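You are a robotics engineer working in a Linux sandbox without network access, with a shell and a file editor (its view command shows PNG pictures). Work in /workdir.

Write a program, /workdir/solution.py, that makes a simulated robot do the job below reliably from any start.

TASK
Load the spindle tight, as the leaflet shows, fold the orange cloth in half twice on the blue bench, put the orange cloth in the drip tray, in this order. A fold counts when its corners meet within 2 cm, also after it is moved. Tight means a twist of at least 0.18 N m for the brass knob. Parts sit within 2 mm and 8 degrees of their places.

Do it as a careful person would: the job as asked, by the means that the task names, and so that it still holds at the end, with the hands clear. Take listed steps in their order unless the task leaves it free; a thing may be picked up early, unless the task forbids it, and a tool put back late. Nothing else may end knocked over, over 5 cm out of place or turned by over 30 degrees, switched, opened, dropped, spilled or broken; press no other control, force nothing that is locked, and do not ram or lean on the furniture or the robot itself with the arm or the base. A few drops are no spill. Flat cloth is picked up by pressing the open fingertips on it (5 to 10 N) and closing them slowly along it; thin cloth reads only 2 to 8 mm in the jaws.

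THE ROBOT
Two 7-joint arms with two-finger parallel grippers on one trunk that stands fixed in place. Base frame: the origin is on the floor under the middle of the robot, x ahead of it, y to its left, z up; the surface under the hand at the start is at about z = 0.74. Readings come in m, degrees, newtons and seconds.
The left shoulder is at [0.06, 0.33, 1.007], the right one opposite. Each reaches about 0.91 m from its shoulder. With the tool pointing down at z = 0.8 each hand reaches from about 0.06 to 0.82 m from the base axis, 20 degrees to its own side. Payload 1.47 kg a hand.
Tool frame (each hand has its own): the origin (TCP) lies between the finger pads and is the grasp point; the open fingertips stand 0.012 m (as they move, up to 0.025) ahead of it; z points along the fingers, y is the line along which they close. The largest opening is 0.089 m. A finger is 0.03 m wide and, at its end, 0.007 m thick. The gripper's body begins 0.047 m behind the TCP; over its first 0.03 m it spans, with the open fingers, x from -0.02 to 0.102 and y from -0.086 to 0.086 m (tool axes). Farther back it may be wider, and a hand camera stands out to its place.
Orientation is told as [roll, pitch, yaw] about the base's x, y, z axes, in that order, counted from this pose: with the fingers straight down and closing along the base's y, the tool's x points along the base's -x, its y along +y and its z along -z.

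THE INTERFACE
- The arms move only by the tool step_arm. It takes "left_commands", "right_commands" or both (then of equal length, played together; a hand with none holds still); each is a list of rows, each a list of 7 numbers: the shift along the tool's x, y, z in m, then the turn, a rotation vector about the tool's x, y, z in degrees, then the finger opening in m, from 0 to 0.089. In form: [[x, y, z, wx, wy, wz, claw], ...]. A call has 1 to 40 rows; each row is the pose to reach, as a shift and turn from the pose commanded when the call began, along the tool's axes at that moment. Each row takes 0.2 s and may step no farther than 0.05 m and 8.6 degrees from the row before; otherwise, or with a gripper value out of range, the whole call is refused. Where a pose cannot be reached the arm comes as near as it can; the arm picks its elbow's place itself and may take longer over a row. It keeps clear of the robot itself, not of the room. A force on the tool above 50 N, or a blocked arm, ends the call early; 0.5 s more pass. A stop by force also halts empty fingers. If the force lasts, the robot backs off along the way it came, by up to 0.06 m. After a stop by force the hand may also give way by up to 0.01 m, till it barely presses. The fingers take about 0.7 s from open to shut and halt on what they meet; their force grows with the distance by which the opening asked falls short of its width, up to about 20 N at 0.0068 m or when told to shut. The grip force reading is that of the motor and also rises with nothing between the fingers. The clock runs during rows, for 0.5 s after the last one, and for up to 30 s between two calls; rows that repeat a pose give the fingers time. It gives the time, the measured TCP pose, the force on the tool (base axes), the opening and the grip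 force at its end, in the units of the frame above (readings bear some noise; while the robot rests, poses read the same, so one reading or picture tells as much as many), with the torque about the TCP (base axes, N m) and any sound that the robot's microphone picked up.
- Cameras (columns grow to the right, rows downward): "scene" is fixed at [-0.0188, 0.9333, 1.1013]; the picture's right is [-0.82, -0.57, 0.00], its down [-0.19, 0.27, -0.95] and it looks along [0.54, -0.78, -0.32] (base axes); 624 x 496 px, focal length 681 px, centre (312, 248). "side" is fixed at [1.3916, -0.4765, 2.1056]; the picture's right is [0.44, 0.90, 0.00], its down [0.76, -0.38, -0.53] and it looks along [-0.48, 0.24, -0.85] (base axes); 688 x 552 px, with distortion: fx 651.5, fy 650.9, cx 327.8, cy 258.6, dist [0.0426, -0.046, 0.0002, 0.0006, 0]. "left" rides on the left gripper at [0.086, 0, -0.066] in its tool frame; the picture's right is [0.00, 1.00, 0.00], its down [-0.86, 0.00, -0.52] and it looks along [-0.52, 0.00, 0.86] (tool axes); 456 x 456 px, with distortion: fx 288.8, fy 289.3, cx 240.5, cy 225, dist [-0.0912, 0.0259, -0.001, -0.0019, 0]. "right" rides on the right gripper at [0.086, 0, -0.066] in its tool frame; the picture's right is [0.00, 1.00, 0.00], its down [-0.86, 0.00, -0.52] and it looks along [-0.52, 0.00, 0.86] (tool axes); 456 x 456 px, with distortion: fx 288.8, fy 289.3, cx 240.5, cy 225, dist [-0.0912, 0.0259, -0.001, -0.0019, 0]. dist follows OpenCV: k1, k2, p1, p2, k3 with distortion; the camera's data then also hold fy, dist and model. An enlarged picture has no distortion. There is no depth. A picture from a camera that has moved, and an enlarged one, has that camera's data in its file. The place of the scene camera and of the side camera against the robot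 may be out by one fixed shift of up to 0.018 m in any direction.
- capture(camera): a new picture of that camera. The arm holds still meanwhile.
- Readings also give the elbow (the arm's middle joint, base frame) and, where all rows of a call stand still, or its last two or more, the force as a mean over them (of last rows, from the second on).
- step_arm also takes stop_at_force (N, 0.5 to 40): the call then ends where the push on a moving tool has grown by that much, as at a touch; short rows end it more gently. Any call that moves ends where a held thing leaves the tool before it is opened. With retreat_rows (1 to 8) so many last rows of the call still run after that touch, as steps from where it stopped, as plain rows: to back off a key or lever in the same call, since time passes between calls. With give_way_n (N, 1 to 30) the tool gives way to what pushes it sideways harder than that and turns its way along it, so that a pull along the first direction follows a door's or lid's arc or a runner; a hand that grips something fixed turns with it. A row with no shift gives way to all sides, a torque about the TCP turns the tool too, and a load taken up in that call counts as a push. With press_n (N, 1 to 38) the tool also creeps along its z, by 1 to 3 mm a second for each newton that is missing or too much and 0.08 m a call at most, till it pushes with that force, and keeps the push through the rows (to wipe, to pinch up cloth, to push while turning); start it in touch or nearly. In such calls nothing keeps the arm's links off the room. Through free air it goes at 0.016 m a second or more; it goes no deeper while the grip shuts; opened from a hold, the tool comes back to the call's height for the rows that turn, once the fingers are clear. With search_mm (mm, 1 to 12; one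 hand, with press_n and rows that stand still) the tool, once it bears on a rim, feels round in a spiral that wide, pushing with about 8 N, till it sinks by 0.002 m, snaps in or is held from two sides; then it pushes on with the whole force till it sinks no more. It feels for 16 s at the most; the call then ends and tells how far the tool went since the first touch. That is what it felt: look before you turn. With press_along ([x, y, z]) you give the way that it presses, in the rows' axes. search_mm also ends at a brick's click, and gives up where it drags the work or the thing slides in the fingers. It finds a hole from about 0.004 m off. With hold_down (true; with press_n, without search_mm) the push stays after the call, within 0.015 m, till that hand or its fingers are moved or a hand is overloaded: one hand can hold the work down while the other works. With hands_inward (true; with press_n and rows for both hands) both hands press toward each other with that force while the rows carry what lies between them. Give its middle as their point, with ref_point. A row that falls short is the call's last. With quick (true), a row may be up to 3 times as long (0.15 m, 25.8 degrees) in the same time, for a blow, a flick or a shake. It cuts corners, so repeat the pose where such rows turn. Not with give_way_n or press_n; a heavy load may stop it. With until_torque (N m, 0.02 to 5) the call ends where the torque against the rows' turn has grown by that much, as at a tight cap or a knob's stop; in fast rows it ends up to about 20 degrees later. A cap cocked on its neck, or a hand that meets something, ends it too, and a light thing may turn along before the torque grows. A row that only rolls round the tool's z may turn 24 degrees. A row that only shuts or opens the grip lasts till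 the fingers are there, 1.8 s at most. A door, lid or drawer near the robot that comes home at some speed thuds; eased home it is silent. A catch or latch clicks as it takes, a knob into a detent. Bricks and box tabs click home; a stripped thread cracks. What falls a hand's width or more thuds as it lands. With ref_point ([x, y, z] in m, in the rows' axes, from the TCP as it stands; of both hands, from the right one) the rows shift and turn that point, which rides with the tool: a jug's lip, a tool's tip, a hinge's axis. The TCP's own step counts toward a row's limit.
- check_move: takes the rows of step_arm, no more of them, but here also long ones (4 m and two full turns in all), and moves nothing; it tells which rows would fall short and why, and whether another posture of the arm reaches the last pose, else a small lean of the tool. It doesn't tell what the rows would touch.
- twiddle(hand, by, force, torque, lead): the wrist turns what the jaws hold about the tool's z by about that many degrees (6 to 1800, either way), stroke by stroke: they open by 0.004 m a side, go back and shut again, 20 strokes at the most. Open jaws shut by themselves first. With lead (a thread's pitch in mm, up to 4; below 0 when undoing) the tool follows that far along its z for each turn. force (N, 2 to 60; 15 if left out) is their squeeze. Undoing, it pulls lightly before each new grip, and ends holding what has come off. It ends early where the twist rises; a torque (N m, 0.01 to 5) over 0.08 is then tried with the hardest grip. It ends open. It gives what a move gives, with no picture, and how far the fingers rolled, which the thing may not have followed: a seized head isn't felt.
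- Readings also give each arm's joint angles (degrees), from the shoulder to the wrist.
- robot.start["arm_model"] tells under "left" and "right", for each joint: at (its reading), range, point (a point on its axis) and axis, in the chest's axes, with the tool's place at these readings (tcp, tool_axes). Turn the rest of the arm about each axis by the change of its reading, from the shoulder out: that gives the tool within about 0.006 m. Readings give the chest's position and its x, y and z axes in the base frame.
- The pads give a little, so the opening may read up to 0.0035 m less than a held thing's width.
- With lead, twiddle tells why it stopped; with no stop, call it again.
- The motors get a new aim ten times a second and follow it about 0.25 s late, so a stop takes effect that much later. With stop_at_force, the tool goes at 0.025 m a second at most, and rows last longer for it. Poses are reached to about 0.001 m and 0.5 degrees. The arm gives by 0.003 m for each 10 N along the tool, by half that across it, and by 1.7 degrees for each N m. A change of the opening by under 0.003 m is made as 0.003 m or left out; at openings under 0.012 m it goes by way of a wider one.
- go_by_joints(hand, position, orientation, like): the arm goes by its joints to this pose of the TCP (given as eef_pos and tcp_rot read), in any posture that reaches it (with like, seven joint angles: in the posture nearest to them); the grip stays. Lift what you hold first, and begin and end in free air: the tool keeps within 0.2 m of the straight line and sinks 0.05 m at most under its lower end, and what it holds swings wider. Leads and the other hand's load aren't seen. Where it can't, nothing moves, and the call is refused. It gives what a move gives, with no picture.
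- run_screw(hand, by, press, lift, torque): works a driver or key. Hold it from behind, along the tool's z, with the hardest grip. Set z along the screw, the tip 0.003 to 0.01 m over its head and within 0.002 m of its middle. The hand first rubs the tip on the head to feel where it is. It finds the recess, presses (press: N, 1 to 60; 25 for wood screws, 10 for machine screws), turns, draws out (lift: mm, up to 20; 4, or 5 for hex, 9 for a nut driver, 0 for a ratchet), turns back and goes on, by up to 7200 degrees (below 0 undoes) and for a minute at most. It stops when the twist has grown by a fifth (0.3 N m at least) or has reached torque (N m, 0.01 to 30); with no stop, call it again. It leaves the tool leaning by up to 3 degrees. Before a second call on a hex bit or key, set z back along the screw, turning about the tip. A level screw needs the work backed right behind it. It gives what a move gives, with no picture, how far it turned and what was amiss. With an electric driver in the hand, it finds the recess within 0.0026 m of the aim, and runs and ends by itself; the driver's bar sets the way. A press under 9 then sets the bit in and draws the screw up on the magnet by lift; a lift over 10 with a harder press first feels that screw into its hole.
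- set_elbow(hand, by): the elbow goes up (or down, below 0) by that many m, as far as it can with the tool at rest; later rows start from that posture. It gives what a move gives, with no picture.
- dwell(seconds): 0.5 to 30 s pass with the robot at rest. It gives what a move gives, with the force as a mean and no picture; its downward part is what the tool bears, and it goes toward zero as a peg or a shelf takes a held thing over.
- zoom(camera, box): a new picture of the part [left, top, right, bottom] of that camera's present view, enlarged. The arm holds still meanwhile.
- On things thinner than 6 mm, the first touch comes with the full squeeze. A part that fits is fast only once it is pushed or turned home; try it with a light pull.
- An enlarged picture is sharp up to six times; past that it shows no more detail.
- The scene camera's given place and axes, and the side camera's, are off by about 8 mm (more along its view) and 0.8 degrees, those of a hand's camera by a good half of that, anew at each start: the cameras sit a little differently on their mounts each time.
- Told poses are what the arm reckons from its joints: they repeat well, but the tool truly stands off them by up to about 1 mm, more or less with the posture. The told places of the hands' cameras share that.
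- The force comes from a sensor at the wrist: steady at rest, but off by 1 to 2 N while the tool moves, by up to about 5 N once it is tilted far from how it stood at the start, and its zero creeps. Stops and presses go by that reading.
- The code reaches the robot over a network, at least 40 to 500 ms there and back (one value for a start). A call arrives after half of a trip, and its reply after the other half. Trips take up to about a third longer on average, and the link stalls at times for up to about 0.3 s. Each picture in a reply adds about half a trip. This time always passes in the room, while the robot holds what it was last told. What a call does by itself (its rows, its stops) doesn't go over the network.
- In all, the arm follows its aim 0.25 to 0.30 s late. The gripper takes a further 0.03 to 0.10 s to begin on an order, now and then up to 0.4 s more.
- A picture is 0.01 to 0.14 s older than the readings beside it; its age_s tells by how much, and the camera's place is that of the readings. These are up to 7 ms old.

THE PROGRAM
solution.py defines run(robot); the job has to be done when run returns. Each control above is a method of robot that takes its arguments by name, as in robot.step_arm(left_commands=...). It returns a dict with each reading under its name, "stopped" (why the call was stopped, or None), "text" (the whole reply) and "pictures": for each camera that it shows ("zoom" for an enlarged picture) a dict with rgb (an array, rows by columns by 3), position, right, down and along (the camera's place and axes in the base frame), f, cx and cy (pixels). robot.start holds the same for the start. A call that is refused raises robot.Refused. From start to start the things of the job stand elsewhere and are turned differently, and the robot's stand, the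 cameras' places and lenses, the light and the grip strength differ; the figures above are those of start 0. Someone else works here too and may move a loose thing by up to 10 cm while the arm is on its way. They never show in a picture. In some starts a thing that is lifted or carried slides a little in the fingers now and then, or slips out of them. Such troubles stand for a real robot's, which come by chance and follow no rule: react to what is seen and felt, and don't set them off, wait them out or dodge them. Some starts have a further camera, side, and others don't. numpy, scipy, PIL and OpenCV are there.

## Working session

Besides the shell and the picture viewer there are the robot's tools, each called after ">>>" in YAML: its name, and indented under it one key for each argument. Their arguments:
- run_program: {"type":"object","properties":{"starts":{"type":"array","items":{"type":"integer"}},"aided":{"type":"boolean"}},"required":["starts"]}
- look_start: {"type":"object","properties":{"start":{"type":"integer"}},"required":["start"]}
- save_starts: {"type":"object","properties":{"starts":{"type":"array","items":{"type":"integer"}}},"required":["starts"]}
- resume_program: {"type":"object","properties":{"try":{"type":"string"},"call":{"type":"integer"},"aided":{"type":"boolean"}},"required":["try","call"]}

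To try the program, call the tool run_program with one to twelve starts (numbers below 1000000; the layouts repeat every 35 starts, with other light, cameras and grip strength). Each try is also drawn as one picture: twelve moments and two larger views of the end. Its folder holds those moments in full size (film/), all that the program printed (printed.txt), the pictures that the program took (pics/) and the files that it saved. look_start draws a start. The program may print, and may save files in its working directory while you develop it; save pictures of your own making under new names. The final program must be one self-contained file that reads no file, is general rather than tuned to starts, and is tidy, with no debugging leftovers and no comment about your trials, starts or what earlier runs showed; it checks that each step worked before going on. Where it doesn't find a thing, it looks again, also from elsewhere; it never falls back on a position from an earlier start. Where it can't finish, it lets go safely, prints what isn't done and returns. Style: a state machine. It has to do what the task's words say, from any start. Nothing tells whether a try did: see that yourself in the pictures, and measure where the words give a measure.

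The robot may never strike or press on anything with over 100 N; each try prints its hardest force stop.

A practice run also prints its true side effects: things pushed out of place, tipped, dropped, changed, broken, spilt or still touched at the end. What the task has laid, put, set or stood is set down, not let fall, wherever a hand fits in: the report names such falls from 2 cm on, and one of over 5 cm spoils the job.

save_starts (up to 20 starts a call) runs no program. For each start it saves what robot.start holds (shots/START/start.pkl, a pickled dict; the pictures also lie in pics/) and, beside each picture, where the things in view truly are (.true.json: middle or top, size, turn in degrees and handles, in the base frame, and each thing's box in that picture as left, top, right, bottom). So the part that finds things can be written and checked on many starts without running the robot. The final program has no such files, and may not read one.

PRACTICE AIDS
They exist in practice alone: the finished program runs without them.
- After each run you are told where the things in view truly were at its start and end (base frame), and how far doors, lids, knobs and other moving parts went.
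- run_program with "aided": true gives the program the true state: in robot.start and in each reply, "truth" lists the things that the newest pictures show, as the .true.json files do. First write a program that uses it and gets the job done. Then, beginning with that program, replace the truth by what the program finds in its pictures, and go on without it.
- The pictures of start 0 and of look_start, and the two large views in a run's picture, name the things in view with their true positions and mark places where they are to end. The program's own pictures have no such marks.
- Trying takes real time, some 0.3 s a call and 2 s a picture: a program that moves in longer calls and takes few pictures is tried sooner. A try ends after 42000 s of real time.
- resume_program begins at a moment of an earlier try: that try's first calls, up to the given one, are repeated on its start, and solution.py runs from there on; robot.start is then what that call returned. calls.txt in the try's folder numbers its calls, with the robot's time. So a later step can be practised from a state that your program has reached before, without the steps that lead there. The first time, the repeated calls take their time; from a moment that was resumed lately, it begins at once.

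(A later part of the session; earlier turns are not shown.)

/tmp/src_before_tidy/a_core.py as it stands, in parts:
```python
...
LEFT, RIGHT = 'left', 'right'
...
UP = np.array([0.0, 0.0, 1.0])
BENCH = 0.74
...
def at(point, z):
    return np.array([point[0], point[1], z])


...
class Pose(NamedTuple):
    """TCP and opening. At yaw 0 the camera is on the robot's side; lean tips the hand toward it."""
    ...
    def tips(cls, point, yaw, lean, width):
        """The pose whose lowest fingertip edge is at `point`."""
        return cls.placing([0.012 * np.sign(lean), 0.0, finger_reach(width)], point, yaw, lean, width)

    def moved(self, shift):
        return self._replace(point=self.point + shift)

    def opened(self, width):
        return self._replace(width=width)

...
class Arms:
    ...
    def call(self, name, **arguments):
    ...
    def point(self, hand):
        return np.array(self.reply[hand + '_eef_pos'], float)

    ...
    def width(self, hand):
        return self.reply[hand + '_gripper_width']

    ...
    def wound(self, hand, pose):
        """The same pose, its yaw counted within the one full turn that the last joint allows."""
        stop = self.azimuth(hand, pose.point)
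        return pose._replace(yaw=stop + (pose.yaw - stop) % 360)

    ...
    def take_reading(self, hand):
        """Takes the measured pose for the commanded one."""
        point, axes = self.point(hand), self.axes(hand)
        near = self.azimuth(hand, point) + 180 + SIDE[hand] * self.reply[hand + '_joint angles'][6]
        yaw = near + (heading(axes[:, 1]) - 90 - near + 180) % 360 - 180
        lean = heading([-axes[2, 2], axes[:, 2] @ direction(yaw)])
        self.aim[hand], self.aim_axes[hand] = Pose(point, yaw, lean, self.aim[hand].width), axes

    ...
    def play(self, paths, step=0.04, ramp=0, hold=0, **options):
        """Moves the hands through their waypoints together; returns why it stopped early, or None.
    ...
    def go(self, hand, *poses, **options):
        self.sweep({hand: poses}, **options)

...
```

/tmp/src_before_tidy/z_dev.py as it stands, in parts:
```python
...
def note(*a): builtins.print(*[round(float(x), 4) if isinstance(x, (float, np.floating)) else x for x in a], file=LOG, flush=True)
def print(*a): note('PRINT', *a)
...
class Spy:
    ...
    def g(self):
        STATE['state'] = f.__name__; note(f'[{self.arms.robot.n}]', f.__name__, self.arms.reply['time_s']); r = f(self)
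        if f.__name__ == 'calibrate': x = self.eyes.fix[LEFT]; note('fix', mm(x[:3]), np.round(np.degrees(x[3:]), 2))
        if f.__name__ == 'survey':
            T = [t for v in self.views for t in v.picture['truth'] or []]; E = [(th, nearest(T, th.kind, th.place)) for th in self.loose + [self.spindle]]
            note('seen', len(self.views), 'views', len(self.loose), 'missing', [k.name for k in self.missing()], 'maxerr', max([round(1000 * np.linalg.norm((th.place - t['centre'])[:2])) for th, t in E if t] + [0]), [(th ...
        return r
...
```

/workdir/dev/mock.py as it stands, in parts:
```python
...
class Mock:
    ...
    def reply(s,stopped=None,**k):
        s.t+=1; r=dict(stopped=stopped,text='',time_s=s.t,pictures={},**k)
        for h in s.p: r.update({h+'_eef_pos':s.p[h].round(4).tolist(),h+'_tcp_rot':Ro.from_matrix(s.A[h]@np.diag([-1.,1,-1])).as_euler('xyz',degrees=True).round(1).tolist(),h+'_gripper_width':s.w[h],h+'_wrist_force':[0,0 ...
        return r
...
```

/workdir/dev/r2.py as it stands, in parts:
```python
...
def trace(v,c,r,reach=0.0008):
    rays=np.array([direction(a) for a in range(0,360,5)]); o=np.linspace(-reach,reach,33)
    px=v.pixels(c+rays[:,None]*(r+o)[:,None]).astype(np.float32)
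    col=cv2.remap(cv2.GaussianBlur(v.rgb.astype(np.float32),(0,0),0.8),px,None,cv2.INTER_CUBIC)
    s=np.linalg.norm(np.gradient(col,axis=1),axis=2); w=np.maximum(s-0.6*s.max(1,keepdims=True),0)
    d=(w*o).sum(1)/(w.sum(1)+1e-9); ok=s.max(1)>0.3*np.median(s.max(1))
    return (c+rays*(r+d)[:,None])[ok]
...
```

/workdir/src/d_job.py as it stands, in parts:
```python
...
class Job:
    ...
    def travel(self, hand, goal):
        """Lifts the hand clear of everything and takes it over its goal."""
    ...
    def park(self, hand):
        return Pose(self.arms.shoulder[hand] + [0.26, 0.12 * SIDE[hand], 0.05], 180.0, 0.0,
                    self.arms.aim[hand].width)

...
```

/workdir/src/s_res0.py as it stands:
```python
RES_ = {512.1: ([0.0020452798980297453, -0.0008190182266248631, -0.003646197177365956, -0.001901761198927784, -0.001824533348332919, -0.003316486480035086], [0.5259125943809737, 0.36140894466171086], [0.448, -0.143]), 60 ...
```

View /workdir/v.png

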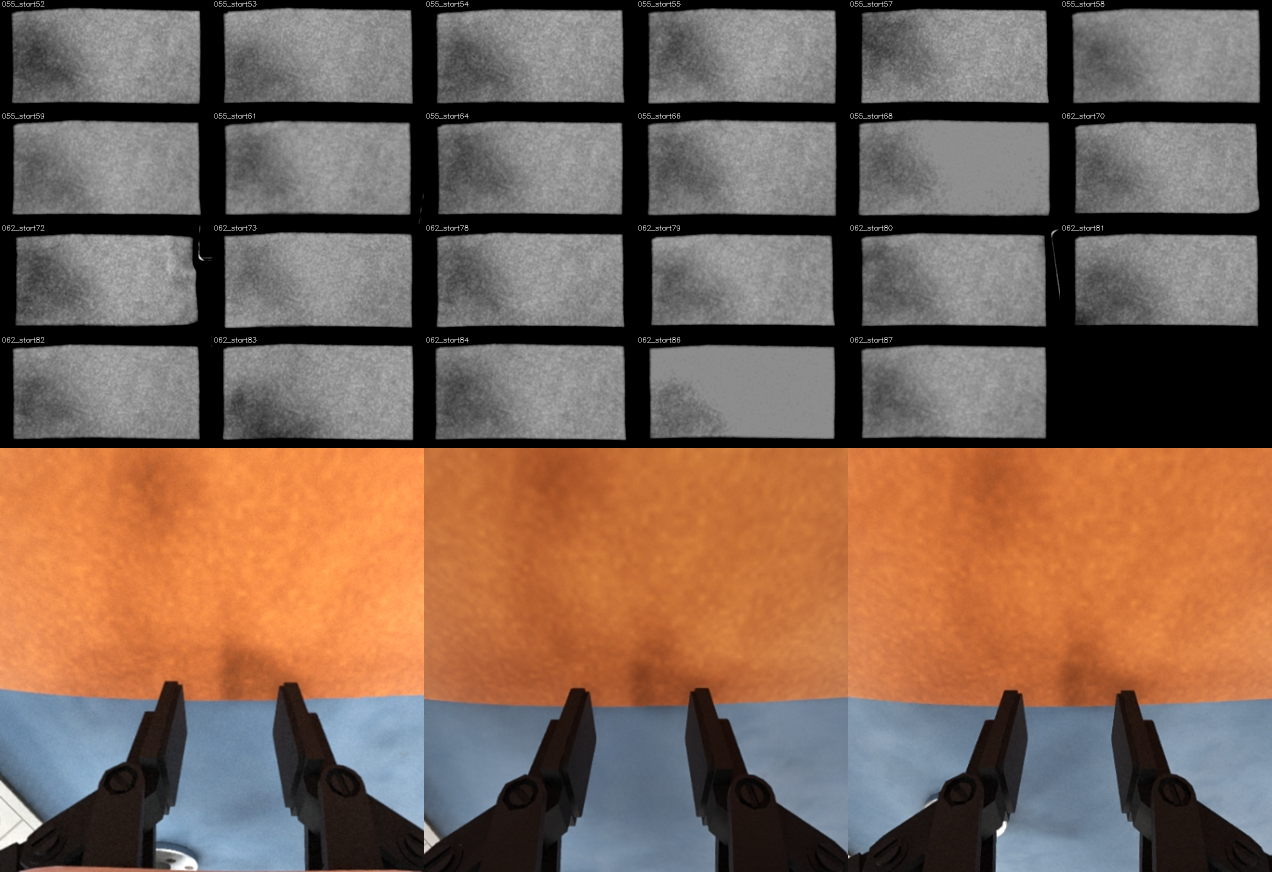

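```bash
cd /workdir && python3 - <<'EOF'
import glob
for d in sorted(glob.glob('runs/063_*')):
    C=[l.split() for l in open(d+'/calls.txt') if l[0].isdigit()]; z=max(i for i,c in enumerate(C) if c[3]=='zoom'); k=[i for i in range(z,len(C)) if C[i][3]=='capture']
    print(d[-3:],C[k[2]][0],' '.join('%.1f'%(float(C[i][1])-float(C[i-1][1])) for i in range(k[2]+1,k[3]+1)))
EOF
grep -B2 -A14 "l 14 {'press_n': 7}" runs/062_start73/trace.txt | grep ' l ' | cut -c1-125
```

```text
105 228 1.5 2.1 13.8 1.3 1.4 2.0 2.5 4.1 1.9 1.5 3.9 2.9 0.2
108 278 1.9 2.3 9.5 1.5 2.4 2.3 5.1 2.2 1.6 4.2 3.1 0.4
111 243 1.7 2.3 17.7 1.5 1.4 2.3 2.8 4.3 2.0 1.7 4.0 3.2 0.3
114 397 1.9 2.3 14.8 1.6 2.2 3.0 4.2 2.1 2.6 4.1 3.0 0.4
117 253 1.6 2.2 3.9 1.4 2.1 2.3 4.2 1.9 1.6 3.9 3.0 0.2
120 225 2.2 2.0 14.3 1.2 2.2 1.8 4.1 1.9 1.6 3.8 2.9 0.1
123 230 1.5 2.1 8.7 1.2 2.1 2.3 4.0 1.9 1.5 3.8 2.9 0.2
126 240 1.9 0.3
129 226 1.4 2.1 24.1 1.2 2.1 2.5 4.0 1.9 1.5 3.8 2.9 0.2
132 255 2.0 2.4 15.4 1.5 3.2 3.5 4.3 2.3 1.9 4.3 3.2 0.4
135 263 1.4 2.0 3.8 1.3 2.1 2.6 4.0 1.9 1.4 3.8 2.9 0.0
138 282 1.5 2.2 22.3 1.3 2.1 2.7 4.1 1.9 1.5 4.0 2.9 0.1
240 459.4 step_arm l 7 {'press_n': 7} [0.48, -0.0054, 0.7662] [0.0, 0.0, 94.0] [-1.6, 1.6, 7.9] 0.04 0.7 [43, 30, -4, 112, 4,
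241 463.2 step_arm l 14 {'press_n': 7} [0.4801, -0.0056, 0.7668] [-0.1, 0.1, 93.9] [-0.8, 0.5, 7.2] 0.0023 28.0 [43, 30, -4, 
242 464.3 step_arm l 3  [0.4788, -0.004, 0.7812] [0.2, -0.1, 93.9] [-0.2, 0.5, -0.6] 0.0023 27.9 [43, 28, -4, 113, 3, 40, -50
243 466.3 step_arm l 7  [0.4771, -0.0018, 0.9167] [0.0, 0.1, 94.2] [0.1, -1.1, -0.7] 0.0023 28.1 [42, 14, -4, 107, 1, 58, -48
244 468.2 step_arm l 7  [0.5739, 0.0064, 0.9185] [-0.1, 0.2, 94.2] [0.0, -1.2, -0.3] 0.0023 27.8 [36, 29, -5, 86, 3, 65, -55]
245 472.2 step_arm l 17  [0.3968, -0.0071, 0.7689] [-0.2, 0.2, 94.2] [0.7, -1.6, 1.5] 0.0023 28.3 [48, 20, -3, 127, 2, 32, -4
246 473.9 step_arm l 6  [0.3667, -0.0095, 0.7715] [-0.3, 0.2, 94.2] [0.1, 0.6, -0.3] 0.02 0.0 [50, 17, -2, 132, 1, 31, -38] 
247 475.3 step_arm l 4  [0.3661, -0.0084, 0.9145] [-0.3, 0.2, 94.2] [0.0, 0.9, -0.1] 0.0301 0.1 [49, 1, -1, 125, 0, 54, -38] 
```

```bash
cd /workdir && python3 - <<'EOF'
import glob,re
R=[]
for f in sorted(glob.glob('runs/0[56]*/trace.txt')):
    if f[5:8] not in('050','055','062','056'): continue
    L=open(f).read().split('\n'); out=[]
    for key in ("l 14 {'press_n': 7}","l 14 {'press_n': 9}"):
        i=next((i for i,l in enumerate(L) if key in l),None)
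        if i is None: break
        dt=float(L[i].split()[1])-float(L[i-1].split()[1]); g=lambda l:re.search(r'\] ([\d.]+) ([\d.]+) \[',l).groups()
        out+=[round(dt,1),'/'.join(f'{float(g(L[j])[0])*1e3:.1f}' for j in (i,i+1)),'%.0fN'%max(float(g(l)[1]) for l in L[i:i+10] if re.search(r'\] ([\d.]+) ([\d.]+) \[',l))]
    if len(out)==6: R.append((out[0],f[5:17].replace('_start','.').split('/')[0],*out[1:5]))
for r in sorted(R): print(*r,end=' | ')
EOF
```

```text
3.6 055.57 2.4/2.4 23N 3.8 4.1/5.4 | 3.8 050.14 2.4/2.4 28N 5.6 4.0/5.2 | 3.8 050.15 2.5/2.5 29N 10.6 4.7/3.2 | 3.8 062.73 2.3/2.3 28N 3.8 4.0/5.6 | 3.9 050.1 2.3/2.3 29N 12.7 3.6/2.3 | 4.0 055.55 2.5/2.5 28N 5.8 4.0/5.5 | 4.3 055.54 2.5/2.5 28N 3.9 3.9/5.6 | 7.0 055.66 2.3/2.3 28N 3.7 3.7/5.5 | 8.5 050.8 3.2/2.3 28N 8.4 4.8/4.0 | 8.6 062.87 2.4/2.4 26N 4.5 4.0/5.6 | 8.7 050.7 3.0/2.3 21N 10.6 4.2/3.4 | 8.7 056.90 2.4/2.4 25N 4.1 4.0/4.8 | 8.9 056.93 2.7/3.1 5N 5.9 3.9/10.9 | 9.0 050.10 2.3/2.3 28N 5.3 4.0/5.2 | 9.0 062.70 2.4/2.4 28N 8.4 3.8/5.9 | 9.0 062.79 2.5/2.5 28N 15.3 3.6/5.8 | 9.4 062.86 2.6/2.6 28N 9.0 3.8/6.4 | 9.5 056.98 2.3/2.3 22N 6.1 4.0/5.3 | 9.7 056.71 2.4/2.4 28N 3.3 5.5/10.8 | 9.8 055.59 3.0/3.0 5N 5.8 4.1/5.6 | 10.1 056.74 2.3/2.3 27N 5.9 4.0/4.3 | 10.1 062.82 2.3/2.3 26N 4.2 4.3/5.5 | 10.2 050.25 2.4/2.4 25N 8.8 5.7/5.7 | 10.2 062.81 2.3/3.2 25N 4.3 4.0/5.6 | 10.3 062.80 2.3/2.9 15N 4.1 4.4/5.7 | 11.2 056.76 2.5/2.5 28N 10.7 3.9/8.4 | 11.3 055.64 2.3/2.3 22N 9.4 5.3/5.5 | 13.6 050.2 2.6/3.5 28N 4.2 3.5/5.1 | 14.0 055.58 2.4/2.4 23N 5.0 4.4/5.3 | 14.2 056.69 2.5/4.0 28N 9.6 4.7/7.5 | 14.7 050.9 2.4/2.4 28N 4.0 3.6/5.2 | 14.8 055.68 2.4/2.4 28N 8.4 4.0/6.0 | 15.1 056.97 2.3/2.3 28N 6.1 3.6/11.5 | 15.2 056.77 2.4/2.4 20N 10.5 4.9/4.9 | 15.2 062.72 2.5/2.5 20N 4.2 3.7/4.7 | 15.3 056.96 2.4/2.4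 23N 4.1 4.3/10.3 | 16.4 062.78 3.6/3.2 28N 6.1 3.6/5.2 | 16.9 055.61 2.2/2.2 28N 4.7 3.7/3.3 | 18.3 056.85 2.4/2.4 28N 9.6 3.5/5.9 | 19.0 062.84 2.8/3.9 26N 9.2 5.3/5.3 | 19.2 050.11 2.3/2.9 17N 14.0 4.0/6.5 | 19.9 062.83 2.4/2.8 28N 8.6 5.9/4.9 | 20.3 055.53 4.8/3.9 22N 5.5 3.9/5.3 | 23.7 050.12 2.4/4.3 28N 8.6 5.7/5.7 | 24.5 056.75 2.3/2.3 29N 9.3 3.6/5.2 | 28.7 055.52 5.1/2.7 27N 15.0 6.1/5.1 | 
```

```bash
cd /workdir && python3 - <<'EOF'
import glob
print([round(float(L[i].split()[1])-float(L[i-1].split()[1]),1) for f in sorted(glob.glob('runs/0[56][25]*/trace.txt')) for L in [open(f).read().split('\n')] for i,l in enumerate(L) if "r 14 {'press_n': 4}" in l])
EOF
cat > src/s_dur.py <<'EOF'
def START(job):
    arms = job.arms; fix, sp, mid = RES_[min(RES_, key=lambda t: abs(t - arms.reply['time_s']))]
    job.travel(LEFT, job.park(LEFT)); h = RIGHT
    P = arms.wound(h, Pose.tips(at(mid, BENCH) + [0, -0.05, 0], 180, 0.0, 0.04)); job.travel(h, P)
    for name, dx, dz, dw in (('plain', 0, 0, 0), ('x.1', 0.0001, 0, 0), ('x.3', 0.0003, 0, 0), ('x.6', 0.0006, 0, 0), ('x1.1', 0.0011, 0, 0), ('w.3', 0, 0, 0.3), ('w.6', 0, 0, 0.6), ('z.6', 0, 0.0006, 0), ('plain', 0, 0, 0)):
        arms.go(h, P.moved(UP * 0.012)); arms.play({h: [arms.aim[h]]}, hold=6, press_n=9); t = arms.reply['time_s']
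        rows = [[dx * (k % 2), 0, dz * (k % 2), 0, 0, dw * (k % 2), max(0, 0.04 * (1 - k / 12))] for k in range(1, 13)] + [[0] * 7] * 2
        r = arms.call('step_arm', right_commands=rows, press_n=9); note('D', name, round(r['time_s'] - t, 1), arms.width(h), r['right_grip_force'], r['stopped'])
        arms.aim[h] = arms.aim[h].opened(0.0)._replace(point=arms.point(h))
        arms.play({h: [arms.aim[h].opened(0.04)]}, ramp=2, hold=1, press_n=9); arms.take_reading(h)
    note(r['text'][-600:])
EOF
./bld a_core b_view c_vision d_job z_dev s_res0 s_dur
```

```text
[3.4, 3.8, 3.5, 3.6, 3.4, 3.4, 3.6, 3.5, 3.6, 3.6, 3.4, 3.4, 3.8, 3.3, 3.4, 3.4, 3.5, 3.8, 3.5, 3.6, 3.3, 3.8, 3.5, 3.5]
```

>>> resume_program:
  try: "063_start138"
  call: 293
  aided: true

```text
start 138: the program ran to its end; ended at 693 s after 38 calls; force stops 0; side effects: dip cloth is still touched; picture: runs/078_start138/film.png
truly, at the start (base frame, m): dipping spindle middle [0.535, 0.353, 0.795], turned 107.0 degrees; white spacer middle [0.4, 0.38, 0.747], turned 149.0 degrees; large stator middle [0.541, 0.251, 0.75], turned 124.0 degrees; white spacer middle [0.259, 0.32, 0.747], turned -22.0 degrees; medium stator middle [0.312, 0.308, 0.748], turned -92.0 degrees; white spacer middle [0.563, 0.179, 0.747], turned -107.0 degrees; small stator middle [0.31, 0.148, 0.747], turned 67.0 degrees; brass knob middle [0.372, 0.29, 0.751], turned 34.0 degrees; orange cloth middle [0.443, -0.077, 0.741], its own corners [[0.295, 0.068, 0.741], [0.293, -0.22, 0.741], [0.591, -0.222, 0.741], [0.59, 0.061, 0.741]], 98% lying open; blue bench top [0.55, -0.05, 0.74], turned -90.0 degrees; drip tray top [0.387, -0.427, 0.744], turned -94.0 degrees; leaflet middle [0.731, 0.254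, 0.873], turned -93.0 degrees; drip tray middle [0.387, -0.427, 0.75], turned -94.0 degrees
truly, at the end (base frame, m): dipping spindle middle [0.535, 0.355, 0.795], turned 107.0 degrees; large stator middle [0.535, 0.355, 0.772], turned -134.0 degrees; white spacer middle [0.535, 0.355, 0.82], turned -20.0 degrees; medium stator middle [0.535, 0.355, 0.804], turned 9.0 degrees; small stator middle [0.535, 0.354, 0.834], turned 75.0 degrees; brass knob middle [0.535, 0.355, 0.853], turned 12.0 degrees; orange cloth middle [0.466, -0.079, 0.743], its own corners [[0.495, 0.08, 0.741], [0.558, -0.197, 0.741], [0.558, -0.213, 0.741], [0.516, 0.061, 0.743]], 49% lying open; blue bench top [0.55, -0.05, 0.74], turned -90.0 degrees; drip tray top [0.387, -0.427, 0.744], turned -94.0 degrees; drip tray middle [0.387, -0.427, 0.75], turned -94.0 degrees
```

```bash
cd /workdir && grep '^D\|rror' runs/078*/dbg.txt; tail -n 4 runs/078*/dbg.txt | cut -c1-300
```

```text
D plain 3.9 0.0023 16.1 None
D x.1 4.1 0.0023 16.1 None
D x.3 10.5 0.0023 12.8 None
D x.6 4.7 0.0023 18.2 None
D x1.1 3.5 0.0036 7.7 None
D w.3 3.5 0.0023 17.6 None
D w.6 3.5 0.0032 8.0 None
D z.6 4.9 0.0023 25.9 None
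D plain 5.7 0.0023 25.8 None
right joints allow a turn about the tool's z of: [190.0, -250.0]
chest position: [-0.0001, -0.0003, 1.0071]
chest axes: [[1.0, 0.0, 0.0001], [0.0, 1.0, 0.0], [-0.0001, 0.0, 1.0]]
seats [] spot errs [0.0, 0.0] time 692.9 pics 0
```

```bash
cd /workdir && ls && md5sum solution.py /tmp/final_v1.py && wc -l src/*.py && cat fin && cat bld
```

```text
__pycache__
bld
dbgs
dev
dump.py
dump.txt
dump2.py
ed.py
fin
l2
l3
last
lc
lf
lg
ls1
lv
lx
m_scene.png
mall
mk
mk2
mk3
mont.py
montn.py
pics
rep
runs
shots
show.py
solution.py
src
start0
tr
v.png
v1.png
var
xp
f1c3ac9c13c8eddf45bb77b35c26729c  solution.py
bd11b255a06f35729aa91545228b7919  /tmp/final_v1.py
   344 src/a_core.py
   115 src/b_view.py
    43 src/c_aided.py
   269 src/c_vision.py
   737 src/d_job.py
    70 src/old_b_view.py
   388 src/old_d_job.py
     5 src/s_cal.py
    11 src/s_dur.py
    31 src/s_exp.py
    31 src/s_lie.py
    20 src/s_pinch.py
    28 src/s_pinch2.py
    32 src/s_pinch3.py
    43 src/s_pinch4.py
     6 src/s_res.py
     1 src/s_res0.py
     1 src/s_spec.py
    82 src/z_dev.py
  2257 total
#!/bin/bash
# fin: the final solution.py, without the logging lines
cd /workdir; cat src/a_core.py src/b_view.py src/c_vision.py src/d_job.py | grep -v '^ *\(note\|tag\)(' > solution.py
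python3 -m py_compile solution.py && grep -n 'note(\|tag(' solution.py; md5sum solution.py; wc -l solution.py
#!/bin/bash
# bld file...: joins src files into solution.py
cd /workdir; f=""; for a in "$@"; do f="$f src/$a.py"; done; cat $f > solution.py; python3 -m py_compile solution.py
```

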